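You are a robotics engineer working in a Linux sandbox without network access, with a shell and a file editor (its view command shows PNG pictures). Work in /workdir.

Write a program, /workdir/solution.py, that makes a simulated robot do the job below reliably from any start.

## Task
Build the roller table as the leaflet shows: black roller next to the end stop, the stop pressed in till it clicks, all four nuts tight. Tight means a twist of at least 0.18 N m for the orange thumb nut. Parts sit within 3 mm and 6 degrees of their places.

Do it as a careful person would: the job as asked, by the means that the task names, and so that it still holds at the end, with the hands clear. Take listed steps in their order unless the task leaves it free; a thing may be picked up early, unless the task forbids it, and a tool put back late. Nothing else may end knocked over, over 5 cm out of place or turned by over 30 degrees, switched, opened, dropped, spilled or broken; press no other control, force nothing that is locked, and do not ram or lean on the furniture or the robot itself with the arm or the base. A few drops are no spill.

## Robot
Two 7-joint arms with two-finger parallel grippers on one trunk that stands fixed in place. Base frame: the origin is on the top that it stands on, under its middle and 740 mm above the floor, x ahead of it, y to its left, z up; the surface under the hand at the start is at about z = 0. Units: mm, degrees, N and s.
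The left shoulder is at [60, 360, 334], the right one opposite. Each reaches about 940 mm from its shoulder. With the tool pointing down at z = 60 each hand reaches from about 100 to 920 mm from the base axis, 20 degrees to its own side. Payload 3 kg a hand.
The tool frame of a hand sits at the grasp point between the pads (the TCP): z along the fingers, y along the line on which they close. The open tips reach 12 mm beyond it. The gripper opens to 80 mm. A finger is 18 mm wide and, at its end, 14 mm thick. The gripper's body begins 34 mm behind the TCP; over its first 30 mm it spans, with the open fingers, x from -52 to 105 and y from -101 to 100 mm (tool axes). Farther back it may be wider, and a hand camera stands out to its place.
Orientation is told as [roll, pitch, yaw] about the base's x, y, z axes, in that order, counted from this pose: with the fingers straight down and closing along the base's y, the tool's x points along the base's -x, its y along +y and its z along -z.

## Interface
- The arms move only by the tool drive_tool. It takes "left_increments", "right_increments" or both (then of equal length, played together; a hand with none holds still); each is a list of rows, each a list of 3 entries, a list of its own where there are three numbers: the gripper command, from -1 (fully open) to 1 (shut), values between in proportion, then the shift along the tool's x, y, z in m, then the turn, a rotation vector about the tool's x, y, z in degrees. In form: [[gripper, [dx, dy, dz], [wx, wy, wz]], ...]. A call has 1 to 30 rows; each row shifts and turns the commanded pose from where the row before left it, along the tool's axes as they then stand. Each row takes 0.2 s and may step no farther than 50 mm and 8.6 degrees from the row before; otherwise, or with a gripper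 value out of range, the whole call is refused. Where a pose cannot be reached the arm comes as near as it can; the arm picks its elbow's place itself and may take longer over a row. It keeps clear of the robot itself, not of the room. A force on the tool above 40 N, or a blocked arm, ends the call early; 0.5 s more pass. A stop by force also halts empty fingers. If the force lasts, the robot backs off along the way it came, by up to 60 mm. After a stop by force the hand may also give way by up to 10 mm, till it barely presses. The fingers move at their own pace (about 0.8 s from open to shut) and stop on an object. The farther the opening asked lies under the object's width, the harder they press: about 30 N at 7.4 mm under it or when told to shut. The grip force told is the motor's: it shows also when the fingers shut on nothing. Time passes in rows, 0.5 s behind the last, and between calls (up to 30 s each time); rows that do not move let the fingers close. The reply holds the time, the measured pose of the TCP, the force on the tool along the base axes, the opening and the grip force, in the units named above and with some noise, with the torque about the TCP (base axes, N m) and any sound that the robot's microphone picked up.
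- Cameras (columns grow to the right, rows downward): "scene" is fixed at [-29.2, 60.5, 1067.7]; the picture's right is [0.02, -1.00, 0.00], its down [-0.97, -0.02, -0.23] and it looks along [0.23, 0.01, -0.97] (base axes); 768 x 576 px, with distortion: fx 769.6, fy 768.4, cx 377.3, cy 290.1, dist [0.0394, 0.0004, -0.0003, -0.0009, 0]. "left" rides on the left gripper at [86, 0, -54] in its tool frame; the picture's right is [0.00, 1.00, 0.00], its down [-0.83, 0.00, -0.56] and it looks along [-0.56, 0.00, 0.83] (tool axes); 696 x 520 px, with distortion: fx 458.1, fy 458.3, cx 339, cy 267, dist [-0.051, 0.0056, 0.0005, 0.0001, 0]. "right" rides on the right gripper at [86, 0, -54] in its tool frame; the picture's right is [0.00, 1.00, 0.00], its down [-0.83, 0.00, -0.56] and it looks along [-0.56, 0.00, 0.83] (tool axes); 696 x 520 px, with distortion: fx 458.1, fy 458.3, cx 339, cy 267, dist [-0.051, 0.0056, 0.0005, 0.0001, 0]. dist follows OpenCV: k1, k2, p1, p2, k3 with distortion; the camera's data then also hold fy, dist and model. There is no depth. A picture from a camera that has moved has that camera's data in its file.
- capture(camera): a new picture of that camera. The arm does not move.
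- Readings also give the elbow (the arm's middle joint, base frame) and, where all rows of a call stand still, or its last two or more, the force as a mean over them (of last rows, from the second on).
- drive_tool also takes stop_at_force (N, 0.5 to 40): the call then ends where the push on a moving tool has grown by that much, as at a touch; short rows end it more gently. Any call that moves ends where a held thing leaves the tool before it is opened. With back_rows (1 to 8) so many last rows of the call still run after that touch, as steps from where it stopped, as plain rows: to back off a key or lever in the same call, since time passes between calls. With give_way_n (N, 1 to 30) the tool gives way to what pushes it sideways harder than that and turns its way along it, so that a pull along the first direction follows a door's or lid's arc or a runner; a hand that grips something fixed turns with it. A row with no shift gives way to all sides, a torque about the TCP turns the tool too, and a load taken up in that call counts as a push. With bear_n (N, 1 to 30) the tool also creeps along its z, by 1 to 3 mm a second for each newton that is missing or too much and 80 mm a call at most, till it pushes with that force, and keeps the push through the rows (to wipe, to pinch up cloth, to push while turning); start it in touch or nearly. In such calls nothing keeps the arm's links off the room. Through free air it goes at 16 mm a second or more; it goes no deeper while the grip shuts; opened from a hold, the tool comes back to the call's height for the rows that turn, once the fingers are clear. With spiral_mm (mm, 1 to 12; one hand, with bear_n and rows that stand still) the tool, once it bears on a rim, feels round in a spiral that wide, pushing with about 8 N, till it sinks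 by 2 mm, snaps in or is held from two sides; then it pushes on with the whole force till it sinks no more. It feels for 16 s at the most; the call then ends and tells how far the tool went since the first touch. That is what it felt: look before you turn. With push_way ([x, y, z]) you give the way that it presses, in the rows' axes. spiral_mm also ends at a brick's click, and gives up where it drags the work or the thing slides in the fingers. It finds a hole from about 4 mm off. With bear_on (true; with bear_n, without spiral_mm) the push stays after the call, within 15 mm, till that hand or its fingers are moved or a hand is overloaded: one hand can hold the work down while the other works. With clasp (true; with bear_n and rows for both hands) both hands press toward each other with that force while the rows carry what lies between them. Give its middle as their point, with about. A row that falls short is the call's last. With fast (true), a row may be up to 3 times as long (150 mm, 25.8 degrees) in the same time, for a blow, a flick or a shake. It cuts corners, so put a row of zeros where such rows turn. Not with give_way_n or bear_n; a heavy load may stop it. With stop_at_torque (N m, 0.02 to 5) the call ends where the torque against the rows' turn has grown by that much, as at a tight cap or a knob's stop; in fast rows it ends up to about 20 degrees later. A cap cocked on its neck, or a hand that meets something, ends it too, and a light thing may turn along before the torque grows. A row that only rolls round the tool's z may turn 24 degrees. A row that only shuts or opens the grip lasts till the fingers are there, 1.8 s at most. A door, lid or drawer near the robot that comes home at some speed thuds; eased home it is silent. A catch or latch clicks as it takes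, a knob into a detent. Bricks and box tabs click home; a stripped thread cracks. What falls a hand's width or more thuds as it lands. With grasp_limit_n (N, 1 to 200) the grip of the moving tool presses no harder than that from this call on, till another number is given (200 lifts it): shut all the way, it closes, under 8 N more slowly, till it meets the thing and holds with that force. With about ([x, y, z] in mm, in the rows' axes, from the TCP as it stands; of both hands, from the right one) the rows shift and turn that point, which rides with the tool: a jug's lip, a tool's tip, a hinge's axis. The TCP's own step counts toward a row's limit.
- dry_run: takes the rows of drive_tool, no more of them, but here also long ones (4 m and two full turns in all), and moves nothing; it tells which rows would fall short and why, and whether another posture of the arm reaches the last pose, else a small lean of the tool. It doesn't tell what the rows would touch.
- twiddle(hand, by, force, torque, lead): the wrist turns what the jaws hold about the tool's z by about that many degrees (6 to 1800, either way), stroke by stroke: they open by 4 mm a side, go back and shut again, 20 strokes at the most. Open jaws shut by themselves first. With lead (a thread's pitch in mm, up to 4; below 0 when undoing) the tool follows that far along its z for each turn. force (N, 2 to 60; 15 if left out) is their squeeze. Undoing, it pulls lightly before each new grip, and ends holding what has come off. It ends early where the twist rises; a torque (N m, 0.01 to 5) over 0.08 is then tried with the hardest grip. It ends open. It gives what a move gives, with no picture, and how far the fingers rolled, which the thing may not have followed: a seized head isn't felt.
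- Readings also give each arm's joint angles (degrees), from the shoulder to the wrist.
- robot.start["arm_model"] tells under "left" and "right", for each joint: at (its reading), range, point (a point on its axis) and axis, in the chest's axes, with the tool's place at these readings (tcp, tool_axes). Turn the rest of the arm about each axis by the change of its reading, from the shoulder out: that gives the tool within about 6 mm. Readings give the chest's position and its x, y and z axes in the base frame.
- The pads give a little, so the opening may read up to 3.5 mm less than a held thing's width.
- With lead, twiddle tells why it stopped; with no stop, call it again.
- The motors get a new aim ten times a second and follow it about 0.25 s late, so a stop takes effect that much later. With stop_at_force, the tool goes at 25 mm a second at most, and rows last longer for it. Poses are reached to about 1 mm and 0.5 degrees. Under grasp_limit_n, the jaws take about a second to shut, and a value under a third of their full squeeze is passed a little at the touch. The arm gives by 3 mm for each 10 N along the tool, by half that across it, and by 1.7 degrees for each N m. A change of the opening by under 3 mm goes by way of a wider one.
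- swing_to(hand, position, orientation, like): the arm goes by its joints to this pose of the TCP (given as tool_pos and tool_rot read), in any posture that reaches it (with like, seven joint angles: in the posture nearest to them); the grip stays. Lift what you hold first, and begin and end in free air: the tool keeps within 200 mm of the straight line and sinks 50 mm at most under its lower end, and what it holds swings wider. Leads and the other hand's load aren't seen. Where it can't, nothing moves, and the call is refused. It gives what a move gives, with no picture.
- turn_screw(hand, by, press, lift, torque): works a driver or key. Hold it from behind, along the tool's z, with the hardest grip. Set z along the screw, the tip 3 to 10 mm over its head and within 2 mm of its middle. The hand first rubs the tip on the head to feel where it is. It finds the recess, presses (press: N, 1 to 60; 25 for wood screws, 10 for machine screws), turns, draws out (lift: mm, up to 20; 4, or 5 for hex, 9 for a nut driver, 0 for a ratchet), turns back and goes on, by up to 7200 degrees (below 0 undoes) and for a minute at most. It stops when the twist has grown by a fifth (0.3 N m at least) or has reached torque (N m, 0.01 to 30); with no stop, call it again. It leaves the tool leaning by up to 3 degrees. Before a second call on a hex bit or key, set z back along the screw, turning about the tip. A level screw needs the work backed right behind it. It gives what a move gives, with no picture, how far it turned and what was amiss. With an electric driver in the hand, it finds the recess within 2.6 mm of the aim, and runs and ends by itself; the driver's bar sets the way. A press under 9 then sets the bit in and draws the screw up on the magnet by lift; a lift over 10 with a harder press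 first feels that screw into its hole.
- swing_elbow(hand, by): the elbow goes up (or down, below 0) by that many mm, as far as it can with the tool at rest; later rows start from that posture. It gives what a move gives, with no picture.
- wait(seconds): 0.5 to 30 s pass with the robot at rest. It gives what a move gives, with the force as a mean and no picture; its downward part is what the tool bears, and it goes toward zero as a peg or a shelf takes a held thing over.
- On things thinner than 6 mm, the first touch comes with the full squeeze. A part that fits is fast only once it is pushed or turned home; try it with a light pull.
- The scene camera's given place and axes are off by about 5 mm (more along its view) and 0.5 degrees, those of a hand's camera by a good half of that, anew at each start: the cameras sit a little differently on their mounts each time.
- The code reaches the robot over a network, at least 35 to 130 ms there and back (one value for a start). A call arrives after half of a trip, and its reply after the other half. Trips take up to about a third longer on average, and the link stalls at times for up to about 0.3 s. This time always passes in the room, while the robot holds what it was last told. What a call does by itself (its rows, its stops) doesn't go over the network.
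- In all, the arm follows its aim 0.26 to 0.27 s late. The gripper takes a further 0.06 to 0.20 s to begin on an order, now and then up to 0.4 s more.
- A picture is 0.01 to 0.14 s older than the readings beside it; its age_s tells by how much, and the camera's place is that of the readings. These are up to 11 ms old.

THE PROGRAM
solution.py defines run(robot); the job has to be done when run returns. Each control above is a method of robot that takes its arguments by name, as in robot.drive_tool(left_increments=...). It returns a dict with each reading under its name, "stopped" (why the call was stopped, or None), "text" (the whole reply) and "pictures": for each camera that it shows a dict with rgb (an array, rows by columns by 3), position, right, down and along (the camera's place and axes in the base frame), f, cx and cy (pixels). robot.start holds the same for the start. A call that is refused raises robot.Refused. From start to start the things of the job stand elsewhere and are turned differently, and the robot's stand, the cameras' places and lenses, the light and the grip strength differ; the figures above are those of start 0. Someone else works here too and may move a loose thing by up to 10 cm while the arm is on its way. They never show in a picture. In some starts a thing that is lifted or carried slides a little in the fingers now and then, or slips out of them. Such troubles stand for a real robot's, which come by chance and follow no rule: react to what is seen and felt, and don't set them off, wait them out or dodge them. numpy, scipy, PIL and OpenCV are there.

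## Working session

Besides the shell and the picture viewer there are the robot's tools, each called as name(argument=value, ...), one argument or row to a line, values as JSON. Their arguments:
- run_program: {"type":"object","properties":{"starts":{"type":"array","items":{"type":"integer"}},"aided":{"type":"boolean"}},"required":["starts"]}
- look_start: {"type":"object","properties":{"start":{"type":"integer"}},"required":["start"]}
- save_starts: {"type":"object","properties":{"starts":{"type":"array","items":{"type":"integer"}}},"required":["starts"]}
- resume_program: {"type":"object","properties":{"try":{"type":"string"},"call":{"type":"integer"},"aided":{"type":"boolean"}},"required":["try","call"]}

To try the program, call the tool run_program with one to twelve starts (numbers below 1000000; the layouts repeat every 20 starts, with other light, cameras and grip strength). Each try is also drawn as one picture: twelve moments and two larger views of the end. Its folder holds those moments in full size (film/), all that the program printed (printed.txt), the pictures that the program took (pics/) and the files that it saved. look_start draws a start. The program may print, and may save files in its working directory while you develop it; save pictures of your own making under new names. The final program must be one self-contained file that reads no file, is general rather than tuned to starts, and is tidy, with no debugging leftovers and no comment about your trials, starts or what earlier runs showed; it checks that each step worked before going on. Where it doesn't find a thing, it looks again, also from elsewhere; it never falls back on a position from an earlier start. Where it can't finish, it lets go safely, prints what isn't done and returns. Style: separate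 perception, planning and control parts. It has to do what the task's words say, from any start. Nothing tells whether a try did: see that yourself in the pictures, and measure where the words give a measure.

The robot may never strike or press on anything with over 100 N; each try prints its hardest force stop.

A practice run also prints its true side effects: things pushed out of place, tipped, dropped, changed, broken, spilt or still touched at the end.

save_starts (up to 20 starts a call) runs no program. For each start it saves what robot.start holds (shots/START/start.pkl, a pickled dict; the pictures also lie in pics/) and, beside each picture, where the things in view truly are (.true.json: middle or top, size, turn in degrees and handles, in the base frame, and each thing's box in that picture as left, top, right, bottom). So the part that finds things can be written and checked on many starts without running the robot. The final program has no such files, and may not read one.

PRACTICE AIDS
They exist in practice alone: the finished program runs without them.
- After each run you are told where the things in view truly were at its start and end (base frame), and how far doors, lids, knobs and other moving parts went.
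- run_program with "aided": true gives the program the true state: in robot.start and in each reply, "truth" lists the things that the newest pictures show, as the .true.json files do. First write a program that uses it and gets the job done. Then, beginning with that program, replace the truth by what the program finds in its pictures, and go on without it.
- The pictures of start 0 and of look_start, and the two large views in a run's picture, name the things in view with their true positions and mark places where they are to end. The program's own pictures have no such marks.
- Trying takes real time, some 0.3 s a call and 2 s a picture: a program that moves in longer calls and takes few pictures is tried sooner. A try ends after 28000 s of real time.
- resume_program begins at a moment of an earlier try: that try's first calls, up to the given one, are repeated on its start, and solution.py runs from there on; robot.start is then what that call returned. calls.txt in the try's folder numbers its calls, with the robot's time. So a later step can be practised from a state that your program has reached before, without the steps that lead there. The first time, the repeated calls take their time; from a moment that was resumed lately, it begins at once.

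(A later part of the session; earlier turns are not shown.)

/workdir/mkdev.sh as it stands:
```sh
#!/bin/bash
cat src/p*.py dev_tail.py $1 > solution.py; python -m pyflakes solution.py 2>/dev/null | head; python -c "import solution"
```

```bash
cd /workdir && sed -n 330,620p src/p3_see.py
```

```text
        sides = np.minimum(np.roll(sides, 7, axis=0), np.roll(sides, -7, axis=0))
        ends = np.minimum(np.roll(ends, 17, axis=1), np.roll(ends, -17, axis=1))
        seeds += strongest(np.sqrt(np.maximum(sides * ends, 0)), grid, yaw, 9)
    return distinct(seeds, 14, 40)


def confirmed(shape, result, views, others, support=0.55):
    """Tells whether a fit's edges and the paint inside them bear it out."""
    vivid = 0.35 if result.support > 0.65 else 1.0      # within clear edges, glare may pale the paint
    shares = [paint_share(Thing(shape, result.place), view, others, vivid) for view in views]
    shares = [share for share in shares if share is not None]
    return result.count >= 25 and result.support > support and bool(shares) and np.mean(shares) > 0.5


def level_spread(shape, shift, yaw):
    """The spread of a fit in which a part stays level; a long part's heading is the better known."""
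    return shift, shift, 0, 0, 0, yaw * {NUT: 0, RAIL: 0.27}.get(shape, 1)


def find_parts(view, shape, others):
    """All parts of one shape that the view shows in good order on a board, apart from the known other things."""
    if shape in ROLLERS:
        seeds = roller_seeds(view, 19)
    else:
        patches = blobs(view, shape.paint, BOARD_TOP + 1.3 * shape.rest, 150, 2500 if shape is NUT else 12000)
        seeds = [box_round(points)[0] for points in patches]
    found = []
    for seed in seeds:
        seed, known = raised(seed, BOARD_TOP + shape.rest - seed[2, 3]), [*others, *found]
        if view.shows(seed[None, :3, 3], known)[0] and clearance(seed[None, :3, 3], known) > 8:
            guesses = [seed @ spin(Z, yaw) for yaw in range(0, 180, 15 if shape is STOP else 180)]
            result = best_fit(shape, guesses, [view], level_spread(shape, 8, 8), known)
            plain = confirmed(shape, result, [view], known, 0.65 if shape in ROLLERS else 0.55)
            if plain and clearance(result.place[None, :3, 3], known) > 8:
                found.append(Thing(shape, result.place))
    return found


def lookalike(view, place, others):
    """Tells whether a seeming roller is but the leaflet's print, or a known thing that runs the same way."""
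    behind, shown = view.ground(view.project(apply(place, np.outer(range(-30, 31, 5), X))), 15), True
    for thing in others:
        if thing.shape in (LEAFLET, FOOT) or abs(thing.place[:3, 0] @ place[:3, 0]) > 0.85:
            shown &= view.shows(behind, [thing], -5 if thing.shape in ROLLERS else 0.9)
    return np.mean(shown) < 0.35


def suspects(view, shape, others):
    """Rough poses, the likeliest first, at which a view from above may show a part that is not yet known."""
    if shape not in ROLLERS:
        patches = blobs(view, shape.paint, 20, 90, 12000, others)
        patches += [np.vstack(patches)] if patches and shape is RAIL else []
        size = {NUT: 28, STOP: 55, RAIL: 245}[shape]
        rated = [(1 - abs(np.log(length / size)), seed) for seed, length in map(box_round, patches)]
        return distinct([seed for seed in rated if seed[0] > (0.8 if shape is RAIL else 0.3)], 25, 3)
    rated = []
    for height in (19, 50):
        for seed in roller_seeds(view, height):
            result = fit(shape, raised(seed, height), [view], (7, 5, 14, 0, 20, 6))
            if not lookalike(view, result.place, others):
                rated.append((result.score * (paint_share(Thing(shape, result.place), view) or 0), result.place))
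    return distinct([seed for seed in rated if seed[0] > 0.25], 25, 2)


# The rolls, pitches and yaws in which a fallen part is looked for, and the leeway round each of them.
TUMBLES = {NUT: ([0], range(10, 180, 20), range(0, 360, 24), (12, 12, 0)),
           STOP: (range(0, 180, 30), (-25, 0, 25, 90), range(0, 180, 20), (15, 13, 10)),
           RAIL: (range(0, 180, 30), range(-16, 17, 4), (-4, 0, 4), (15, 2.5, 2.5)),
           **dict.fromkeys(ROLLERS, ([0], range(-48, 49, 16), range(-24, 25, 12), (0, 9, 7)))}


def find_stray(shape, seed, views, others):
    """The part that lies, turned in any way, along the first view's sight to a rough pose; or None.

    The first view helps to measure it only where there are too few others.
    """
    *angles, swing = TUMBLES[shape]
    eye, views = views[0].place[:3, 3], views[len(views) > 3:]
    sight, seed = (eye - seed[:3, 3]) / (eye[2] - seed[2, 3]), at(*seed[:3, 3], yaw_of(seed))
    turns = [spin(Z, yaw) @ spin(Y, pitch) @ spin(X, roll) for roll, pitch, yaw in itertools.product(*angles)]
    places = [pose((height - seed[2, 3]) * sight) @ seed @ turned for height in range(6, 80, 7) for turned in turns]
    body = np.vstack([apply(place, 0.85 * shape.skin[::2, 0]) for place in places])
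    merit = -len(views) * (gaps_from(body, others) < -4).reshape(len(places), -1).mean(1)
    for view in views:
        painted = has_paint(view.colours(view.project(body).reshape(len(places), -1, 2)), shape.paint)
        merit += ((painted - 0.6) * view.shows(body, others).reshape(len(places), -1)).mean(1)
    places, spread = [places[i] for i in np.argsort(-merit)[:160]], np.r_[25 if shape is RAIL else 7, 7, 7, swing]

    def sunk(place):
        return max(0, -1.5 - gaps_from(apply(place, shape.skin[:, 0]), others).min())

    for free, keep, weight in (((1, 1, 1, 0, 0, 0), 50, 0.01), ((0, 0, 0, 1, 1, 1), 30, 0.02), (1 / 3, 8, 0.04)):
        rough = [coarse_fit(shape, place, views, spread * free, others, 40) for place in places]
        places = [place for place, _ in sorted(rough, key=lambda result: weight * sunk(result[0]) - result[1])[:keep]]
    places = [fit(shape, place, views, spread / 3, others).place for place in places]
    fits = [fit(shape, place, views, spread / 5, others) for place in places]
    best = max(fits, key=lambda result: (result.score - 0.25 - 0.05 * sunk(result.place)) * result.count)
    apart = sunk(best.place) <= 3 and clearance(best.place[None, :3, 3], others) > 2
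    if not (apart and confirmed(shape, best, views, others, 0.6)):
        return None
    turns = shape.likes if shape.round is None else [spin(shape.round, angle) for angle in range(360)]
    place = max((best.place @ turned for turned in turns), key=lambda place: place[2, 2] - abs(place[2, 1]))
    level = fit(shape, at(*place[:3, 3], yaw_of(place)), views, (1, 1, 1, 0, 0, 0.5), others)
    return Thing(shape, level.place if place[2, 2] > 0.98 and level.score > best.score - 0.03 else place, True)


def find_frame(view, others=()):
    """The frame's pose, searched for round every green patch that could be its socket."""
    fits = [best_fit(FRAME, [at(*points.mean(0)[:2], 0, yaw) @ pose(-SOCKET_X * X) for yaw in range(0, 360, 6)],
                     [view], (12, 14, 0, 0, 0, 3), others, least=150)
            for points in blobs(view, "green", 36, 300, 6000)]
    fits = [fit(FRAME, f.place, [view], (3, 3, 5, 0, 0, 0.5), others) for f in fits if f.count > 100]
    best = max(fits, key=lambda f: f.support * f.count, default=None)
    return at(*best.place[:2, 3], 0, yaw_of(best.place)) if best and best.support > 0.5 else None


def find_leaflet(views, others, known=None):
    """The leaflet, searched for along the longest straight edges on the table and where it was seen before."""
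    seeds = []
    for view, yaw in itertools.product(views, range(-135, -44, 3)):
        grid, (across, _) = ground_edges(view, 4, yaw, 3.0)
        seeds += strongest(ndimage.uniform_filter1d(ndimage.maximum_filter1d(across, 2, axis=0), 70, axis=1),
                           grid, yaw, (7, 70))
    seeds = [seed for seed in seeds if clearance(raised(seed[1], 10)[None, :3, 3], others) > 30]
    guesses = [place @ pose(slide * X) for place in distinct(seeds, 50, 14) for slide in range(-180, 181, 60)]
    places = [best_fit(LEAFLET, guesses, views, (32, 8, 0, 0, 0, 3), others, least=90).place] if guesses else []
    fits = [fit(LEAFLET, place @ pose(columns * COLUMN * X), views, (10, 5, 0, 0, 0, 1.5), others)
            for place in places + ([known.place] if known else []) for columns in range(-2, 3)]
    best = max(fits, key=lambda result: (result.score - 0.4) * result.count, default=None)
    return Thing(LEAFLET, best.place) if best and best.count > 90 and best.support > 0.5 else known


def gaps_from(points, things):
    """Each point's distance from the table and the things."""
    return np.min([points[:, 2], *(thing.shape.gaps(apply(inv(thing.place), points)) for thing in things)], axis=0)


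def clearance(points, things):
    """The least distance of any of the points from any of the things."""
    return min((thing.shape.gaps(apply(inv(thing.place), points)).min() for thing in things), default=np.inf)


def find_in_hand(view, shape, gripped):
    """The held part's pose in the tool's axes; the farther it seems to have slid, the plainer that must be."""
    guess = view.tool @ gripped
    pitch = 0.6 if shape is RAIL else 2.2
    spread = np.array((1.6, 0.6, 1.2, 0, pitch, 0.3))
    starts = [nudged(guess, (x, 0, z, 0, 2 * pitch * k, 0))
              for x in (0, -3, 3) for z in (0, 2, -2, -4, -6) for k in (0, -1, 1, -2, 2)]
    rough = sorted((coarse_fit(shape, start, [view], spread) for start in starts), key=lambda result: -result[1])
    fits = [fit(shape, place, [view], spread / 2) for place, _ in rough[:10]]
    fits += [fit(shape, guess, [view], spread), fit(shape, guess, [view], spread * (1, 1, 0, 0, 0, 1))]
    best = max(fits, key=lambda f: f.score - 0.03 * norm(change_between(guess, f.place) * (0.5, 0, 1, 0, 1 / pitch, 0)))
    place = inv(view.tool) @ best.place if best.support > 0.4 else gripped
    return plainest(place, gripped, view.camera.mount[:3, 3]) if shape is NUT else place


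def plainest(place, gripped, eye):
    """One view hardly tells how far off a small part is: on that sight, it has slid down or kept its height."""
    sight, change = apply(inv(gripped), eye), change_between(gripped, place)
    slid, beside = (change[:3] - sight * change[axis] / sight[axis] for axis in (0, 2))
    return nudged(gripped, np.r_[slid if slid[2] < -0.7 else beside, change[3:]])


class Scene:
    """What stands where, as last seen."""

    def __init__(self, shoulders):
        self.posts = [Thing(STAND, np.eye(4)), *(Thing(FOOT, at(x, y, 0)) for x, y, _ in shoulders)]
        self.frame = self.leaflet = None
        self.seats = [Seat(shape, place) for shape, place in STEPS]
        self.loose = []
        self.fixtures = [Thing(BOUNDS, np.eye(4))]      # also the boards, and what holds the parts on them
        self.spots = []         # parts as they could be set down

    @property
    def built(self):
        return [seat.part for seat in self.seats if seat.part]

    def next_seat(self):
        return next((seat for seat in self.seats if not (seat.part and seat.fast)), None)

    def things(self, without=None):
        everything = (*self.posts, self.frame, self.leaflet, *self.built, *self.loose)
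        return [thing for thing in everything if thing and thing is not without]

    @contextlib.contextmanager
    def lacking(self, part):
        """The scene as it will be once a loose part has been taken up."""
        self.loose.remove(part)
        yield
        self.loose.append(part)

    def parts(self, shape):
        return [part for part in self.loose if part.shape is shape]

    def missing(self):
        """The kinds of part of which fewer are known than the open seats need."""
        needed = [seat.shape for seat in self.seats if not seat.part]
        return [shape for shape in dict.fromkeys(needed) if len(self.parts(shape)) < needed.count(shape)]

    def add_parts(self, view):
        """Notes the parts that a view shows as they were laid out, and what they lie on."""
        for shape in sorted(self.missing(), key=lambda shape: shape in ROLLERS):
            for part in find_parts(view, shape, self.things()):
                self.loose.append(part)
                foot = raised(part.place, -shape.rest)
                if shape is RAIL:
                    self.add_board(foot if foot[0, 1] > 0 else foot @ spin(Z, 180))
                elif shape is not NUT:
                    self.fixtures.append(Thing(POCKET if shape is STOP else CRADLE, foot))
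                    self.spots += [Thing(kind, part.place) for kind in ROLLERS if shape in ROLLERS]

    def add_board(self, strip):
        """Notes a board by the strip along its far edge on which a rail lies, and the room there and beyond it."""
        self.fixtures.append(Thing(BOARD, strip @ pose(-RAIL_ON_BOARD * Y)))
        for line in (strip, strip @ at(0, 75, -BOARD_TOP), strip @ at(0, 150, -BOARD_TOP)):
            self.spots.append(Thing(RAIL, raised(line, RAIL.rest)))
            self.spots += [Thing(NUT, line @ at(x, 0, NUT.rest)) for x in range(-80, 81, 40)]
            self.spots += [Thing(STOP, line @ at(x, 0, STOP.rest, yaw)) for x in (-80, 80) for yaw in (0, 90)]

    def free_spots(self, part):
        """Free places in which a part would lie still, the nearest first."""
        spots = [spot.place for spot in self.spots
                 if spot.shape is part.shape and clearance(spot.points, self.things(part)) > 10]
        return sorted(spots, key=lambda spot: norm(spot[:3, 3] - part.middle))

    def take_stock(self, view):
        """Follows the frame in a view from above, and forgets the parts that are no longer where they were."""
        if not self.track_frame(view):
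            place = find_frame(view)
            if place is not None:
                self.move_frame(place)
        seat = self.next_seat()
        if seat.hand and view.shows(Thing(seat.shape, self.frame.place @ seat.place).points, self.posts).all():
            self.check_seat(seat, view)
        for part in [part for part in self.loose if view.shows(part.points, self.posts).all()]:
            self.refit(part, view, 2)

    def note_upside_down(self, seat):
        """Counts the part in a seat as a loose one that has to be turned over."""
        self.loose.append(Thing(seat.shape, seat.part.place @ spin(Y, 180), astray=True, sided=True))
        seat.part = seat.hand = None

    def move_frame(self, place):
        shift = place @ inv(self.frame.place)
        for thing in (self.frame, *self.built):
            thing.place = shift @ thing.place

    def track_frame(self, view, *in_front):
        """Follows the frame where it has moved a little; tells whether it was found."""
        for spread, least, support in (((2.5, 2.5, 0, 0, 0, 0.8), 10, 0.55), ((8, 8, 0, 0, 0, 3), 30, 0.68)):
            result = fit(FRAME, self.frame.place, [view], spread, [*self.built, *in_front])
            if result.count >= least and result.support > support and result.crosswise > 0.35:
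                self.move_frame(result.place)
                return True
        return False

    def refit(self, part, view, shift):
        """Measures a loose part anew, unless it is hidden; forgets it, and tells so, if it is not there."""
        shape, others = part.shape, self.things(part)
        result = fit(shape, part.place, [view], level_spread(shape, shift, shift) if part.level else (1, 1, 1, 0, 0, 0),
                     others)
        if result.crosswise > 0.2 and confirmed(shape, result, [view], others, 0.45 if part.astray else 0.55):
            part.place = result.place
        elif result.count >= 25:
            self.loose.remove(part)
        return part in self.loose

    def shows(self, part, view, *in_front):
        """Tells whether the view shows a part close to its place in the frame."""
        others = [thing for thing in (self.frame, *self.built, *in_front) if thing is not part]
        result = fit(part.shape, part.place, [view], (2.5, 2.5, 0, 0, 0, 0.6 * (part.shape is RAIL)), others)
        close = norm(change_between(part.place, result.place)) < (4.5 if part.shape is NUT else 3)
        return close and confirmed(part.shape, result, [view], others, 0.4)

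    def check_seat(self, seat, view):
        """Notes, and tells, whether the view shows a part in the seat."""
        seat.part, heights = None, (THREAD, THREAD / 2, 0) if seat.shape is NUT else (0,)
        parts = (Thing(seat.shape, raised(self.frame.place @ seat.place, height)) for height in heights)
        seat.part = next((part for part in parts if self.shows(part, view)), None)
        return seat.part is not None
```

```bash
cd /workdir && cp -r src src_047 && ./mkdev.sh && wc -l solution.py && tail -3 solution.py
```

```text
2072 solution.py
_init = Builder.__init__
def _init2(self, robot): _init(self, _Spy(robot)); _B.append(self)
Builder.__init__ = _init2
```

run_program(
  starts=[95,96,99,100,101,102,103,104,105,106,107,108],
)

```text
start 95: the program ran to its end; ended at 1066 s after 531 calls; force stops 0; side effects: none; picture: runs/047_start95/film.png
truly, at the start (base frame, mm): roller table frame middle [256.0, 130.0, 36.0], turned -88.0 degrees; silver roller middle [290.0, 552.0, 21.0], turned -96.0 degrees; silver roller middle [283.0, 488.0, 21.0], turned -96.0 degrees; silver roller middle [276.0, 425.0, 21.0], turned -96.0 degrees; silver roller middle [269.0, 361.0, 21.0], turned -96.0 degrees; silver roller middle [230.0, -76.0, 21.0], turned -90.0 degrees; black brake roller middle [230.0, -136.0, 21.0], turned -90.0 degrees; purple guide rail middle [345.0, 449.0, 14.0], turned -96.0 degrees; purple guide rail middle [329.0, -176.0, 14.0], turned -90.0 degrees; orange thumb nut middle [205.0, -231.0, 16.0], turned -90.0 degrees; orange thumb nut middle [205.0, -286.0, 16.0], turned -90.0 degrees; orange thumb nut middle [261.0, -231.0, 16.0], turned -90.0 degrees; orange thumb nut middle [261.0, -286.0, 16.0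], turned -90.0 degrees; pink end stop middle [233.0, -182.0, 33.0], turned -90.0 degrees; leaflet middle [551.0, 137.0, 133.0], turned -101.0 degrees; right parts board of the roller table middle [263.0, -176.0, 8.0], turned -90.0 degrees
truly, at the end (base frame, mm): roller table frame middle [255.0, 127.0, 36.0], turned -88.0 degrees; silver roller middle [252.0, 241.0, 41.0], turned -88.0 degrees; silver roller middle [254.0, 200.0, 41.0], turned -88.0 degrees; silver roller middle [255.0, 161.0, 41.0], turned -88.0 degrees; silver roller middle [256.0, 121.0, 41.0], turned -88.0 degrees; silver roller middle [257.0, 81.0, 41.0], turned -88.0 degrees; black brake roller middle [258.0, 41.0, 41.0], turned -88.0 degrees; purple guide rail middle [299.0, 141.0, 56.0], turned -88.0 degrees; purple guide rail middle [211.0, 139.0, 56.0], turned -88.0 degrees; orange thumb nut middle [297.0, 222.0, 69.0], turned -129.0 degrees; orange thumb nut middle [213.0, 59.0, 69.0], turned -103.0 degrees; orange thumb nut middle [301.0, 62.0, 69.0], turned -119.0 degrees; orange thumb nut middle [209.0, 219.0, 69.0], turned -118.0 degrees; pink end stop middle [259.0, -1.0, 55.0], turned -88.0 degrees; left parts board of the roller table middle [280.0, 457.0, 8.0], turned -96.0 degrees; green cloth middle [458.0, -706.0, 15.0]
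The roller table is built.

start 96: the program ran to its end; ended at 1163 s after 550 calls; force stops 0; side effects: none; picture: runs/047_start96/film.png
truly, at the start (base frame, mm): roller table frame middle [297.0, 127.0, 36.0], turned -97.0 degrees; silver roller middle [249.0, 546.0, 21.0], turned -87.0 degrees; silver roller middle [252.0, 482.0, 21.0], turned -87.0 degrees; silver roller middle [255.0, 418.0, 21.0], turned -87.0 degrees; silver roller middle [259.0, 354.0, 21.0], turned -87.0 degrees; silver roller middle [230.0, -76.0, 21.0], turned -90.0 degrees; black brake roller middle [230.0, -136.0, 21.0], turned -90.0 degrees; purple guide rail middle [320.0, 453.0, 14.0], turned -87.0 degrees; purple guide rail middle [329.0, -176.0, 14.0], turned -90.0 degrees; orange thumb nut middle [205.0, -231.0, 16.0], turned -90.0 degrees; orange thumb nut middle [205.0, -286.0, 16.0], turned -90.0 degrees; orange thumb nut middle [261.0, -231.0, 16.0], turned -90.0 degrees; orange thumb nut middle [261.0, -286.0, 16.0], turned -90.0 degrees; pink end stop middle [233.0, -182.0, 33.0], turned -90.0 degrees; leaflet middle [546.0, 113.0, 133.0], turned -96.0 degrees; right parts board of the roller table middle [263.0, -176.0, 8.0], turned -90.0 degrees
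truly, at the end (base frame, mm): roller table frame middle [297.0, 125.0, 36.0], turned -97.0 degrees; silver roller middle [312.0, 238.0, 41.0], turned -97.0 degrees; silver roller middle [306.0, 198.0, 41.0], turned -97.0 degrees; silver roller middle [301.0, 158.0, 41.0], turned -97.0 degrees; silver roller middle [296.0, 119.0, 41.0], turned -97.0 degrees; silver roller middle [292.0, 79.0, 41.0], turned -97.0 degrees; black brake roller middle [285.0, 40.0, 41.0], turned -98.0 degrees; purple guide rail middle [255.0, 145.0, 56.0], turned -97.0 degrees; purple guide rail middle [343.0, 132.0, 56.0], turned -97.0 degrees; orange thumb nut middle [353.0, 212.0, 69.0], turned -128.0 degrees; orange thumb nut middle [265.0, 224.0, 69.0], turned -126.0 degrees; orange thumb nut middle [332.0, 54.0, 69.0], turned -121.0 degrees; orange thumb nut middle [245.0, 65.0, 69.0], turned -131.0 degrees; pink end stop middle [280.0, -2.0, 55.0], turned -98.0 degrees; left parts board of the roller table middle [254.0, 449.0, 8.0], turned -87.0 degrees; green cloth middle [458.0, -706.0, 15.0]
nut: the nut is no longer where it was
The roller table is built.

start 99: the program ran to its end; ended at 1061 s after 508 calls; force stops 0; side effects: none; picture: runs/047_start99/film.png
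truly, at the start (base frame, mm): roller table frame middle [291.0, 139.0, 36.0], turned -81.0 degrees; silver roller middle [282.0, 549.0, 21.0], turned -91.0 degrees; silver roller middle [281.0, 485.0, 21.0], turned -91.0 degrees; silver roller middle [280.0, 421.0, 21.0], turned -91.0 degrees; silver roller middle [278.0, 357.0, 21.0], turned -91.0 degrees; silver roller middle [230.0, -76.0, 21.0], turned -90.0 degrees; black brake roller middle [230.0, -136.0, 21.0], turned -90.0 degrees; purple guide rail middle [346.0, 451.0, 14.0], turned -91.0 degrees; purple guide rail middle [329.0, -176.0, 14.0], turned -90.0 degrees; orange thumb nut middle [205.0, -231.0, 16.0], turned -90.0 degrees; orange thumb nut middle [205.0, -286.0, 16.0], turned -90.0 degrees; orange thumb nut middle [261.0, -231.0, 16.0], turned -90.0 degrees; orange thumb nut middle [261.0, -286.0, 16.0], turned -90.0 degrees; pink end stop middle [233.0, -182.0, 33.0], turned -90.0 degrees; leaflet middle [515.0, 36.0, 133.0], turned -85.0 degrees; right parts board of the roller table middle [263.0, -176.0, 8.0], turned -90.0 degrees
truly, at the end (base frame, mm): roller table frame middle [291.0, 135.0, 36.0], turned -81.0 degrees; silver roller middle [273.0, 248.0, 41.0], turned -81.0 degrees; silver roller middle [279.0, 208.0, 41.0], turned -81.0 degrees; silver roller middle [286.0, 169.0, 41.0], turned -81.0 degrees; silver roller middle [291.0, 130.0, 41.0], turned -81.0 degrees; silver roller middle [298.0, 90.0, 41.0], turned -81.0 degrees; black brake roller middle [304.0, 50.0, 41.0], turned -81.0 degrees; purple guide rail middle [332.0, 157.0, 56.0], turned -81.0 degrees; purple guide rail middle [246.0, 142.0, 56.0], turned -81.0 degrees; orange thumb nut middle [320.0,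 235.0, 69.0], turned -124.0 degrees; orange thumb nut middle [233.0, 221.0, 69.0], turned -116.0 degrees; orange thumb nut middle [345.0, 77.0, 69.0], turned -126.0 degrees; orange thumb nut middle [258.0, 63.0, 69.0], turned -117.0 degrees; pink end stop middle [311.0, 9.0, 55.0], turned -81.0 degrees; left parts board of the roller table middle [280.0, 451.0, 8.0], turned -91.0 degrees; green cloth middle [458.0, -706.0, 15.0]
The roller table is built.

start 100: the program ran to its end; ended at 1045 s after 489 calls; force stops 0; side effects: none; picture: runs/047_start100/film.png
truly, at the start (base frame, mm): roller table frame middle [297.0, 126.0, 36.0], turned -90.0 degrees; silver roller middle [270.0, 473.0, 21.0], turned -90.0 degrees; silver roller middle [270.0, 409.0, 21.0], turned -90.0 degrees; silver roller middle [270.0, 345.0, 21.0], turned -90.0 degrees; silver roller middle [232.0, -79.0, 21.0], turned -90.0 degrees; black brake roller middle [232.0, -139.0, 21.0], turned -90.0 degrees; purple guide rail middle [336.0, 441.0, 14.0], turned -90.0 degrees; purple guide rail middle [330.0, -180.0, 14.0], turned -90.0 degrees; orange thumb nut middle [206.0, -234.0, 16.0], turned -90.0 degrees; orange thumb nut middle [206.0, -289.0, 16.0], turned -90.0 degrees; orange thumb nut middle [262.0, -234.0, 16.0], turned -90.0 degrees; orange thumb nut middle [262.0, -289.0, 16.0], turned -90.0 degrees; pink end stop middle [234.0, -185.0, 33.0], turned -90.0 degrees; leaflet middle [513.0, 252.0, 133.0], turned -93.0 degrees; right parts board of the roller table middle [264.0, -179.0, 8.0], turned -90.0 degrees
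truly, at the end (base frame, mm): roller table frame middle [295.0, 124.0, 36.0], turned -90.0 degrees; silver roller middle [295.0, 238.0, 41.0], turned -90.0 degrees; silver roller middle [296.0, 197.0, 41.0], turned -90.0 degrees; silver roller middle [296.0, 158.0, 41.0], turned 90.0 degrees; silver roller middle [296.0, 118.0, 41.0], turned -90.0 degrees; silver roller middle [295.0, 78.0, 41.0], turned -90.0 degrees; black brake roller middle [296.0, 38.0, 41.0], turned -90.0 degrees; purple guide rail middle [339.0, 138.0, 56.0], turned -90.0 degrees; purple guide rail middle [252.0, 138.0, 56.0], turned -90.0 degrees; orange thumb nut middle [340.0, 217.0, 69.0], turned -125.0 degrees; orange thumb nut middle [252.0, 218.0, 69.0], turned -118.0 degrees; orange thumb nut middle [339.0, 57.0, 69.0], turned -133.0 degrees; orange thumb nut middle [251.0, 58.0, 69.0], turned -120.0 degrees; pink end stop middle [295.0, -4.0, 55.0], turned -90.0 degrees; left parts board of the roller table middle [270.0, 441.0, 8.0], turned -90.0 degrees; green cloth middle [458.0, -706.0, 15.0]
The roller table is built.

start 101: the program ran to its end; ended at 1428 s after 664 calls; force stops 0; side effects: none; picture: runs/047_start101/film.png
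truly, at the start (base frame, mm): roller table frame middle [283.0, 136.0, 36.0], turned -91.0 degrees; silver roller middle [289.0, 537.0, 21.0], turned -89.0 degrees; silver roller middle [290.0, 473.0, 21.0], turned -89.0 degrees; silver roller middle [292.0, 409.0, 21.0], turned -89.0 degrees; silver roller middle [293.0, 345.0, 21.0], turned -89.0 degrees; silver roller middle [230.0, -76.0, 21.0], turned -90.0 degrees; black brake roller middle [230.0, -136.0, 21.0], turned -90.0 degrees; purple guide rail middle [357.0, 442.0, 14.0], turned -89.0 degrees; purple guide rail middle [329.0, -176.0, 14.0], turned -90.0 degrees; orange thumb nut middle [205.0, -231.0, 16.0], turned -90.0 degrees; orange thumb nut middle [205.0, -286.0, 16.0], turned -90.0 degrees; orange thumb nut middle [261.0, -231.0, 16.0], turned -90.0 degrees; orange thumb nut middle [261.0, -286.0, 16.0], turned -90.0 degrees; pink end stop middle [233.0, -182.0, 33.0], turned -90.0 degrees; leaflet middle [544.0, 137.0, 133.0], turned -90.0 degrees
truly, at the end (base frame, mm): roller table frame middle [281.0, 135.0, 36.0], turned -92.0 degrees; silver roller middle [285.0, 249.0, 41.0], turned -91.0 degrees; silver roller middle [283.0, 209.0, 41.0], turned -91.0 degrees; silver roller middle [283.0, 169.0, 41.0], turned -92.0 degrees; silver roller middle [280.0, 129.0, 41.0], turned -92.0 degrees; silver roller middle [279.0, 90.0, 41.0], turned -92.0 degrees; black brake roller middle [280.0, 49.0, 41.0], turned -92.0 degrees; purple guide rail middle [326.0, 148.0, 56.0], turned -92.0 degrees; purple guide rail middle [237.0, 150.0, 56.0], turned -91.0 degrees; orange thumb nut middle [328.0, 228.0, 69.0], turned -120.0 degrees; orange thumb nut middle [240.0, 230.0, 69.0], turned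 -126.0 degrees; orange thumb nut middle [323.0, 68.0, 69.0], turned -125.0 degrees; orange thumb nut middle [235.0, 70.0, 69.0], turned -123.0 degrees; pink end stop middle [278.0, 7.0, 55.0], turned 88.0 degrees; left parts board of the roller table middle [291.0, 440.0, 8.0], turned -89.0 degrees; green cloth middle [458.0, -706.0, 15.0]
end stop: the end stop slipped out of the fingers
end stop: the end stop does not click this way up
end stop: the end stop slipped out of the fingers
The roller table is built.

start 102: the program ran to its end; ended at 1109 s after 542 calls; force stops 0; side effects: none; picture: runs/047_start102/film.png
truly, at the start (base frame, mm): roller table frame middle [251.0, 135.0, 36.0], turned -83.0 degrees; silver roller middle [256.0, 548.0, 21.0], turned -90.0 degrees; silver roller middle [256.0, 484.0, 21.0], turned -90.0 degrees; silver roller middle [256.0, 420.0, 21.0], turned -90.0 degrees; silver roller middle [256.0, 356.0, 21.0], turned -90.0 degrees; silver roller middle [230.0, -76.0, 21.0], turned -90.0 degrees; black brake roller middle [230.0, -136.0, 21.0], turned -90.0 degrees; purple guide rail middle [322.0, 451.0, 14.0], turned -90.0 degrees; purple guide rail middle [329.0, -176.0, 14.0], turned -90.0 degrees; orange thumb nut middle [205.0, -231.0, 16.0], turned -90.0 degrees; orange thumb nut middle [205.0, -286.0, 16.0], turned -90.0 degrees; orange thumb nut middle [261.0, -231.0, 16.0], turned -90.0 degrees; orange thumb nut middle [261.0, -286.0, 16.0], turned -90.0 degrees; pink end stop middle [233.0, -182.0, 33.0], turned -90.0 degrees; leaflet middle [535.0, 199.0, 133.0], turned -79.0 degrees; right parts board of the roller table middle [263.0, -176.0, 8.0], turned -90.0 degrees
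truly, at the end (base frame, mm): roller table frame middle [250.0, 129.0, 36.0], turned -83.0 degrees; silver roller middle [237.0, 242.0, 41.0], turned -83.0 degrees; silver roller middle [242.0, 202.0, 41.0], turned -83.0 degrees; silver roller middle [247.0, 163.0, 41.0], turned -83.0 degrees; silver roller middle [251.0, 123.0, 41.0], turned -83.0 degrees; silver roller middle [255.0, 83.0, 41.0], turned -83.0 degrees; black brake roller middle [261.0, 44.0, 41.0], turned -83.0 degrees; purple guide rail middle [292.0, 148.0, 56.0], turned -83.0 degrees; purple guide rail middle [205.0, 138.0, 56.0], turned -83.0 degrees; orange thumb nut middle [282.0, 228.0, 69.0], turned -114.0 degrees; orange thumb nut middle [215.0, 58.0, 69.0], turned -99.0 degrees; orange thumb nut middle [302.0, 69.0, 69.0], turned -121.0 degrees; orange thumb nut middle [195.0, 217.0, 69.0], turned -140.0 degrees; pink end stop middle [266.0, 2.0, 55.0], turned -83.0 degrees; left parts board of the roller table middle [256.0, 452.0, 8.0], turned -90.0 degrees; green cloth middle [458.0, -706.0, 15.0]
black roller: the black roller slipped out of the fingers
The roller table is built.

start 103: the program ran to its end; ended at 1105 s after 541 calls; force stops 0; side effects: none; picture: runs/047_start103/film.png
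truly, at the start (base frame, mm): roller table frame middle [256.0, 143.0, 36.0], turned -85.0 degrees; silver roller middle [254.0, 488.0, 21.0], turned -88.0 degrees; silver roller middle [257.0, 424.0, 21.0], turned -88.0 degrees; silver roller middle [260.0, 360.0, 21.0], turned -88.0 degrees; silver roller middle [230.0, -76.0, 21.0], turned -90.0 degrees; black brake roller middle [230.0, -136.0, 21.0], turned -90.0 degrees; purple guide rail middle [321.0, 458.0, 14.0], turned -88.0 degrees; purple guide rail middle [329.0, -176.0, 14.0], turned -90.0 degrees; orange thumb nut middle [205.0, -231.0, 16.0], turned -90.0 degrees; orange thumb nut middle [205.0, -286.0, 16.0], turned -90.0 degrees; orange thumb nut middle [261.0, -231.0, 16.0], turned -90.0 degrees; orange thumb nut middle [261.0, -286.0, 16.0], turned -90.0 degrees; pink end stop middle [233.0, -182.0, 33.0], turned -90.0 degrees; leaflet middle [498.0, 226.0, 133.0], turned -96.0 degrees; second window handle middle [779.0, -394.0, 607.0], turned to 0.0 degrees (shut 0.0, open 90.0)
truly, at the end (base frame, mm): roller table frame middle [255.0, 138.0, 36.0], turned -86.0 degrees; silver roller middle [246.0, 251.0, 41.0], turned -86.0 degrees; silver roller middle [250.0, 212.0, 41.0], turned -86.0 degrees; silver roller middle [252.0, 172.0, 41.0], turned -86.0 degrees; silver roller middle [256.0, 132.0, 41.0], turned -86.0 degrees; silver roller middle [257.0, 92.0, 41.0], turned -86.0 degrees; black brake roller middle [262.0, 52.0, 41.0], turned -86.0 degrees; purple guide rail middle [297.0, 155.0, 56.0], turned -86.0 degrees; purple guide rail middle [210.0, 149.0, 56.0], turned -86.0 degrees; orange thumb nut middle [291.0, 235.0, 69.0], turned -120.0 degrees; orange thumb nut middle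 [216.0, 69.0, 69.0], turned -117.0 degrees; orange thumb nut middle [303.0, 75.0, 69.0], turned -117.0 degrees; orange thumb nut middle [204.0, 228.0, 69.0], turned -120.0 degrees; pink end stop middle [264.0, 10.0, 55.0], turned -86.0 degrees; left parts board of the roller table middle [255.0, 455.0, 8.0], turned -88.0 degrees; green cloth middle [458.0, -706.0, 15.0]
truly, parts that move: second window handle turns from 0 (shut) to 90 (open) degrees: 0 at the start, 0 to 0 on the way, 0 at the end
The roller table is built.

start 104: the program ran to its end; ended at 1247 s after 605 calls; force stops 0; side effects: none; picture: runs/047_start104/film.png
truly, at the start (base frame, mm): roller table frame middle [265.0, 123.0, 36.0], turned -93.0 degrees; silver roller middle [288.0, 544.0, 21.0], turned -100.0 degrees; silver roller middle [278.0, 481.0, 21.0], turned -100.0 degrees; silver roller middle [267.0, 418.0, 21.0], turned -100.0 degrees; silver roller middle [256.0, 355.0, 21.0], turned -100.0 degrees; silver roller middle [246.0, -76.0, 21.0], turned -92.0 degrees; black brake roller middle [244.0, -136.0, 21.0], turned -92.0 degrees; purple guide rail middle [337.0, 438.0, 14.0], turned -100.0 degrees; purple guide rail middle [341.0, -180.0, 14.0], turned -92.0 degrees; orange thumb nut middle [216.0, -230.0, 16.0], turned -92.0 degrees; orange thumb nut middle [214.0, -285.0, 16.0], turned -92.0 degrees; orange thumb nut middle [272.0, -232.0, 16.0], turned -92.0 degrees; orange thumb nut middle [270.0, -287.0, 16.0], turned -92.0 degrees; pink end stop middle [245.0, -182.0, 33.0], turned -92.0 degrees; leaflet middle [505.0, 78.0, 133.0], turned -92.0 degrees
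truly, at the end (base frame, mm): roller table frame middle [264.0, 121.0, 36.0], turned -94.0 degrees; silver roller middle [271.0, 235.0, 41.0], turned -93.0 degrees; silver roller middle [268.0, 194.0, 41.0], turned -93.0 degrees; silver roller middle [266.0, 155.0, 41.0], turned -94.0 degrees; silver roller middle [263.0, 115.0, 41.0], turned -93.0 degrees; silver roller middle [261.0, 75.0, 41.0], turned -94.0 degrees; black brake roller middle [259.0, 35.0, 41.0], turned -93.0 degrees; purple guide rail middle [308.0, 132.0, 56.0], turned -94.0 degrees; purple guide rail middle [220.0, 138.0, 56.0], turned -93.0 degrees; orange thumb nut middle [313.0, 212.0, 69.0], turned -129.0 degrees; orange thumb nut middle [216.0, 58.0, 69.0], turned -35.0 degrees; orange thumb nut middle [303.0, 52.0, 69.0], turned -128.0 degrees; orange thumb nut middle [225.0, 217.0, 69.0], turned -134.0 degrees; pink end stop middle [256.0, -7.0, 55.0], turned -94.0 degrees; left parts board of the roller table middle [272.0, 450.0, 8.0], turned -100.0 degrees; green cloth middle [458.0, -706.0, 15.0]
nut: the nut slipped out of the fingers
nut: the nut slipped out of the fingers
The roller table is built.

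start 105: the program ran to its end; ended at 1157 s after 566 calls; force stops 0; side effects: none; picture: runs/047_start105/film.png
truly, at the start (base frame, mm): roller table frame middle [265.0, 136.0, 36.0], turned -86.0 degrees; silver roller middle [289.0, 538.0, 21.0], turned -93.0 degrees; silver roller middle [285.0, 474.0, 21.0], turned -93.0 degrees; silver roller middle [282.0, 410.0, 21.0], turned -93.0 degrees; silver roller middle [279.0, 346.0, 21.0], turned -93.0 degrees; silver roller middle [238.0, -76.0, 21.0], turned -88.0 degrees; black brake roller middle [240.0, -136.0, 21.0], turned -88.0 degrees; purple guide rail middle [350.0, 439.0, 14.0], turned -93.0 degrees; purple guide rail middle [341.0, -172.0, 14.0], turned -88.0 degrees; orange thumb nut middle [219.0, -232.0, 16.0], turned -88.0 degrees; orange thumb nut middle [222.0, -287.0, 16.0], turned -88.0 degrees; orange thumb nut middle [275.0, -229.0, 16.0], turned -88.0 degrees; orange thumb nut middle [277.0, -284.0, 16.0], turned -88.0 degrees; pink end stop middle [245.0, -182.0, 33.0], turned -88.0 degrees; leaflet middle [522.0, 118.0, 133.0], turned -94.0 degrees
truly, at the end (base frame, mm): roller table frame middle [264.0, 130.0, 36.0], turned -86.0 degrees; silver roller middle [256.0, 244.0, 41.0], turned -86.0 degrees; silver roller middle [258.0, 204.0, 41.0], turned -86.0 degrees; silver roller middle [261.0, 164.0, 41.0], turned -86.0 degrees; silver roller middle [264.0, 125.0, 41.0], turned -86.0 degrees; silver roller middle [267.0, 84.0, 41.0], turned -86.0 degrees; black brake roller middle [270.0, 45.0, 41.0], turned -86.0 degrees; purple guide rail middle [306.0, 148.0, 56.0], turned -86.0 degrees; purple guide rail middle [219.0, 141.0, 56.0],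 turned -86.0 degrees; orange thumb nut middle [300.0, 227.0, 69.0], turned -119.0 degrees; orange thumb nut middle [225.0, 61.0, 69.0], turned -119.0 degrees; orange thumb nut middle [312.0, 68.0, 69.0], turned -106.0 degrees; orange thumb nut middle [213.0, 221.0, 69.0], turned -124.0 degrees; pink end stop middle [273.0, 3.0, 55.0], turned -85.0 degrees; left parts board of the roller table middle [284.0, 442.0, 8.0], turned -93.0 degrees; green cloth middle [458.0, -706.0, 15.0]
The roller table is built.

start 106: the program ran to its end; ended at 1110 s after 559 calls; force stops 0; side effects: none; picture: runs/047_start106/film.png
truly, at the start (base frame, mm): roller table frame middle [310.0, 143.0, 36.0], turned -94.0 degrees; silver roller middle [283.0, 543.0, 21.0], turned -88.0 degrees; silver roller middle [286.0, 479.0, 21.0], turned -88.0 degrees; silver roller middle [289.0, 415.0, 21.0], turned -88.0 degrees; silver roller middle [292.0, 351.0, 21.0], turned -88.0 degrees; silver roller middle [230.0, -76.0, 21.0], turned -90.0 degrees; black brake roller middle [230.0, -136.0, 21.0], turned -90.0 degrees; purple guide rail middle [353.0, 450.0, 14.0], turned -88.0 degrees; purple guide rail middle [329.0, -176.0, 14.0], turned -90.0 degrees; orange thumb nut middle [205.0, -231.0, 16.0], turned -90.0 degrees; orange thumb nut middle [205.0, -286.0, 16.0], turned -90.0 degrees; orange thumb nut middle [261.0, -231.0, 16.0], turned -90.0 degrees; orange thumb nut middle [261.0, -286.0, 16.0], turned -90.0 degrees; pink end stop middle [233.0, -182.0, 33.0], turned -90.0 degrees; leaflet middle [502.0, 85.0, 133.0], turned -89.0 degrees; right parts board of the roller table middle [263.0, -176.0, 8.0], turned -90.0 degrees
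truly, at the end (base frame, mm): roller table frame middle [308.0, 141.0, 36.0], turned -94.0 degrees; silver roller middle [317.0, 255.0, 41.0], turned -94.0 degrees; silver roller middle [314.0, 214.0, 41.0], turned -94.0 degrees; silver roller middle [311.0, 174.0, 41.0], turned -94.0 degrees; silver roller middle [308.0, 135.0, 41.0], turned -94.0 degrees; silver roller middle [305.0, 95.0, 41.0], turned -94.0 degrees; black brake roller middle [301.0, 55.0, 41.0], turned -94.0 degrees; purple guide rail middle [353.0, 151.0, 56.0], turned -94.0 degrees; purple guide rail middle [266.0, 158.0, 56.0], turned -94.0 degrees; orange thumb nut middle [359.0, 231.0, 69.0], turned -123.0 degrees; orange thumb nut middle [271.0, 238.0, 69.0], turned -104.0 degrees; orange thumb nut middle [347.0, 71.0, 69.0], turned -124.0 degrees; orange thumb nut middle [259.0, 78.0, 69.0], turned -123.0 degrees; pink end stop middle [298.0, 13.0, 55.0], turned -95.0 degrees; left parts board of the roller table middle [287.0, 448.0, 8.0], turned -88.0 degrees; green cloth middle [458.0, -706.0, 15.0]
The roller table is built.

start 107: the program ran to its end; ended at 1022 s after 485 calls; force stops 0; side effects: none; picture: runs/047_start107/film.png
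truly, at the start (base frame, mm): roller table frame middle [265.0, 136.0, 36.0], turned -98.0 degrees; silver roller middle [246.0, 541.0, 21.0], turned -89.0 degrees; silver roller middle [247.0, 477.0, 21.0], turned -89.0 degrees; silver roller middle [248.0, 413.0, 21.0], turned -89.0 degrees; silver roller middle [249.0, 349.0, 21.0], turned -89.0 degrees; silver roller middle [230.0, -76.0, 21.0], turned -90.0 degrees; black brake roller middle [230.0, -136.0, 21.0], turned -90.0 degrees; purple guide rail middle [314.0, 446.0, 14.0], turned -89.0 degrees; purple guide rail middle [329.0, -176.0, 14.0], turned -90.0 degrees; orange thumb nut middle [205.0, -231.0, 16.0], turned -90.0 degrees; orange thumb nut middle [205.0, -286.0, 16.0], turned -90.0 degrees; orange thumb nut middle [261.0, -231.0, 16.0], turned -90.0 degrees; orange thumb nut middle [261.0, -286.0, 16.0], turned -90.0 degrees; pink end stop middle [233.0, -182.0, 33.0], turned -90.0 degrees; leaflet middle [533.0, 97.0, 133.0], turned -93.0 degrees
truly, at the end (base frame, mm): roller table frame middle [264.0, 135.0, 36.0], turned -98.0 degrees; silver roller middle [280.0, 248.0, 41.0], turned -98.0 degrees; silver roller middle [274.0, 208.0, 41.0], turned -98.0 degrees; silver roller middle [269.0, 168.0, 41.0], turned -98.0 degrees; silver roller middle [263.0, 129.0, 41.0], turned -98.0 degrees; silver roller middle [257.0, 89.0, 41.0], turned -98.0 degrees; black brake roller middle [253.0, 49.0, 41.0], turned -98.0 degrees; purple guide rail middle [309.0, 143.0, 56.0], turned -98.0 degrees; purple guide rail middle [222.0, 154.0, 56.0], turned -98.0 degrees; orange thumb nut middle [320.0, 222.0, 69.0], turned -138.0 degrees; orange thumb nut middle [212.0, 75.0, 69.0], turned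 -111.0 degrees; orange thumb nut middle [299.0, 63.0, 69.0], turned -138.0 degrees; orange thumb nut middle [233.0, 234.0, 69.0], turned -123.0 degrees; pink end stop middle [247.0, 8.0, 55.0], turned -97.0 degrees; left parts board of the roller table middle [248.0, 443.0, 8.0], turned -89.0 degrees; green cloth middle [458.0, -706.0, 15.0]
The roller table is built.

start 108: the program ran to its end; ended at 1066 s after 480 calls; force stops 0; side effects: none; picture: runs/047_start108/film.png
truly, at the start (base frame, mm): roller table frame middle [296.0, 133.0, 36.0], turned -104.0 degrees; silver roller middle [252.0, 547.0, 21.0], turned -86.0 degrees; silver roller middle [256.0, 484.0, 21.0], turned -86.0 degrees; silver roller middle [260.0, 420.0, 21.0], turned -86.0 degrees; silver roller middle [264.0, 356.0, 21.0], turned -86.0 degrees; silver roller middle [230.0, -76.0, 21.0], turned -90.0 degrees; black brake roller middle [230.0, -136.0, 21.0], turned -90.0 degrees; purple guide rail middle [324.0, 456.0, 14.0], turned -86.0 degrees; purple guide rail middle [329.0, -176.0, 14.0], turned -90.0 degrees; orange thumb nut middle [205.0, -231.0, 16.0], turned -90.0 degrees; orange thumb nut middle [205.0, -286.0, 16.0], turned -90.0 degrees; orange thumb nut middle [261.0, -231.0, 16.0], turned -90.0 degrees; orange thumb nut middle [261.0, -286.0, 16.0], turned -90.0 degrees; pink end stop middle [233.0, -182.0, 33.0], turned -90.0 degrees; leaflet middle [517.0, 216.0, 133.0], turned -88.0 degrees; left parts board of the roller table middle [258.0, 452.0, 8.0], turned -86.0 degrees
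truly, at the end (base frame, mm): roller table frame middle [295.0, 130.0, 36.0], turned -104.0 degrees; silver roller middle [322.0, 241.0, 41.0], turned -104.0 degrees; silver roller middle [313.0, 201.0, 41.0], turned -104.0 degrees; silver roller middle [303.0, 162.0, 41.0], turned -104.0 degrees; silver roller middle [294.0, 124.0, 41.0], turned -104.0 degrees; silver roller middle [283.0, 85.0, 41.0], turned -104.0 degrees; black brake roller middle [275.0, 46.0, 41.0], turned -104.0 degrees; purple guide rail middle [255.0, 153.0, 56.0], turned 76.0 degrees; purple guide rail middle [341.0, 132.0, 56.0], turned -104.0 degrees; orange thumb nut middle [360.0, 210.0, 69.0], turned -161.0 degrees; orange thumb nut middle [274.0, 231.0, 69.0], turned -109.0 degrees; orange thumb nut middle [322.0, 55.0, 69.0], turned -126.0 degrees; orange thumb nut middle [236.0, 76.0, 69.0], turned -124.0 degrees; pink end stop middle [264.0, 5.0, 55.0], turned -104.0 degrees; left parts board of the roller table middle [258.0, 451.0, 8.0], turned -86.0 degrees; green cloth middle [458.0, -706.0, 15.0]
The roller table is built.
```

```bash
cd /workdir && python nuts2.py 047_start95 047_start96 047_start99 047_start100 047_start101 047_start102 047_start103 047_start104 047_start105 047_start106 047_start107 047_start108 2>&1 | tail -40; cat nuts2.py
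```

```text
047_start101
   at (325, 68) turned 2106 z 76.1:  S2074:7,3,14,18,19,17,23,29,26,33,37,
   at (328, 228) turned 2136 z 75.4:  S2076:6,-1,9,15,18,19,30,24,24,27,27,28,25,23,26,12,17,13,9,1,
   at (235, 71) turned 2117 z 75.8:  S2088:8,5,9,11,15,12,18,24,31,39,
   at (239, 230) turned 2140 z 77.3:  S2081:9,7,13,12,24,21,21,24,14,27,26,36,15,18,15,20,17,19,14,16,
047_start102
   at (303, 70) turned 2098 z 76.3:  S2068:13,14,20,13,19,23,25,28,22,49,
   at (284, 229) turned 2108 z 75.9:  S2078:7,8,14,14,23,22,21,30,21,45,
   at (215, 59) turned 2092 z 76.1:  S2062:8,9,9,8,23,24,17,24,38,29,
   at (195, 216) turned 2125 z 76.5:  S2092:14,11,12,15,10,24,22,18,38,28,39,
047_start103
   at (305, 76) turned 2094 z 75.7:  S2068:4,12,19,18,12,22,32,30,41,
   at (292, 235) turned 2112 z 76.2:  S2071:6,5,2,2,8,12,10,18,19,28,14,34,35,40,
   at (217, 68) turned 2108 z 75.7:  S2079:11,8,13,23,19,24,12,34,23,36,
   at (206, 228) turned 2126 z 76.2:  S2080:4,10,8,5,0,-7,11,19,19,22,18, S2115:25,18,45,37,
047_start104
   at (307, 51) turned 2104 z 75.2:  S2065:11,10,11,10,7,0,14,18,12,18,30,32,37,
   at (314, 212) turned 2111 z 76.4:  S2061:1,10,6,19,10,28,17,10,13,22,14,8,5,0,37,38,28,
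   at (216, 56) turned 2120 z 75.7:  S2060:11,1,18,9,-8,0,13,32,13,30,29,1,24,-4,-1,-10,-2,26,24,31,
   at (226, 217) turned 2122 z 76.5:  S2065:9,9,10,21,7,15,18,20,13,20,8,-5,-18,29,18,29,21,31,53,
047_start105
   at (313, 67) turned 2106 z 76.2:  S1063:-1,3,5,1,4,2,0,1,3,4,6,3,1,8,4,6,6,3,6,3, S1143:4,3,5,2,2,5,5,6,6,2,4,3,4,4,9,4,2,5,0,1, S2077:4,12,13,18,20,14,24,23,39,40,
   at (301, 227) turned 2112 z 75.8:  S2074:10,7,11,15,20,29,27,28,30,31,27,32,57,
   at (225, 62) turned 2112 z 77.3:  S2080:10,3,4,23,24,18,16,15,33,22,41,
   at (213, 220) turned 2118 z 76.1:  S2073:4,4,5,12,6,0,-9,11,15,18,22,26,33,29,33,
047_start106
   at (348, 70) turned 2105 z 76.3:  S2076:11,10,7,11,16,19,21,26,28,37,
   at (359, 231) turned 2228 z 76.0:  S2193:3,8,8,15,17, S2210:19,12,27,23,37,36,
   at (259, 78) turned 2107 z 75.6:  S2080:14,12,15,10,21,22,26,38,35,
   at (271, 238) turned 2142 z 75.9:  S2089:6,13,7,21,18,13,5,8,0,-3,-6,21,18,21,22,27,39,41,
047_start107
   at (301, 64) turned 2072 z 76.2:  S2037:8,14,10,8,5,20,32,21,20,28,24,43,
   at (320, 222) turned 2122 z 77.3:  S2087:9,9,7,8,17,24,24,23,24,41,20,41,
   at (212, 74) turned 2104 z 76.3:  S2072:9,15,6,17,25,16,29,29,20,40,44,
   at (233, 234) turned 2100 z 76.0:  S2068:11,14,13,16,17,19,30,31,27,26,43,
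047_start108
   at (322, 54) turned 2107 z 76.4:  S2075:0,7,16,11,13,17,20,28,21,33,43,
   at (360, 211) turned 2101 z 75.9:  S2069:9,7,17,11,27,17,10,2,22,44,36,
   at (236, 76) turned 2117 z 75.3:  S2063:4,14,10,16,17,21,28,22,17,12,8,2,-4,-5,19,21,40,38,
   at (275, 231) turned 2101 z 76.0:  S2078:5,8,8,15,20,23,35,34,
import re,sys,numpy as np
for run in sys.argv[1:]:
    on=False; print(run)
    for l in open(f'runs/{run}/log.txt'):
        if l.startswith('== '):
            if on: print(f'   at {pos} turned {tot:.0f} z {z}:',''.join(tw))
            on=l.startswith('== tighten'); tot=0; tw=[]; last=None
        m=re.match(r'#(\d+) \S+ (\w+) [lr](\d+) (.*?)\[(.*?), (.*?), (.*?)\] \[.*?, .*?, (.*?)\] F .* T (\S+) gap (\S+) q \[.*?\](.*)',l)
        if not(on and m): continue
        n,kind,rows,opt,x,y,zz,yaw,T,gap,rest=m.groups(); yaw=float(yaw)
        if float(gap)<27.5:
            pos=(round(float(x)),round(float(y))); z=zz
            if last is not None and rows!='1':
                d=(last-yaw+10)%360-10; tot+=d
                if 'torque' in opt:
                    if 'row' in rest: tw.append(f' S{tot:.0f}:')
                else: tw.append(f'{float(T)*100:.0f},')
        last=yaw
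    if on: print(f'   at {pos} turned {tot:.0f} z {z}:',''.join(tw))
```

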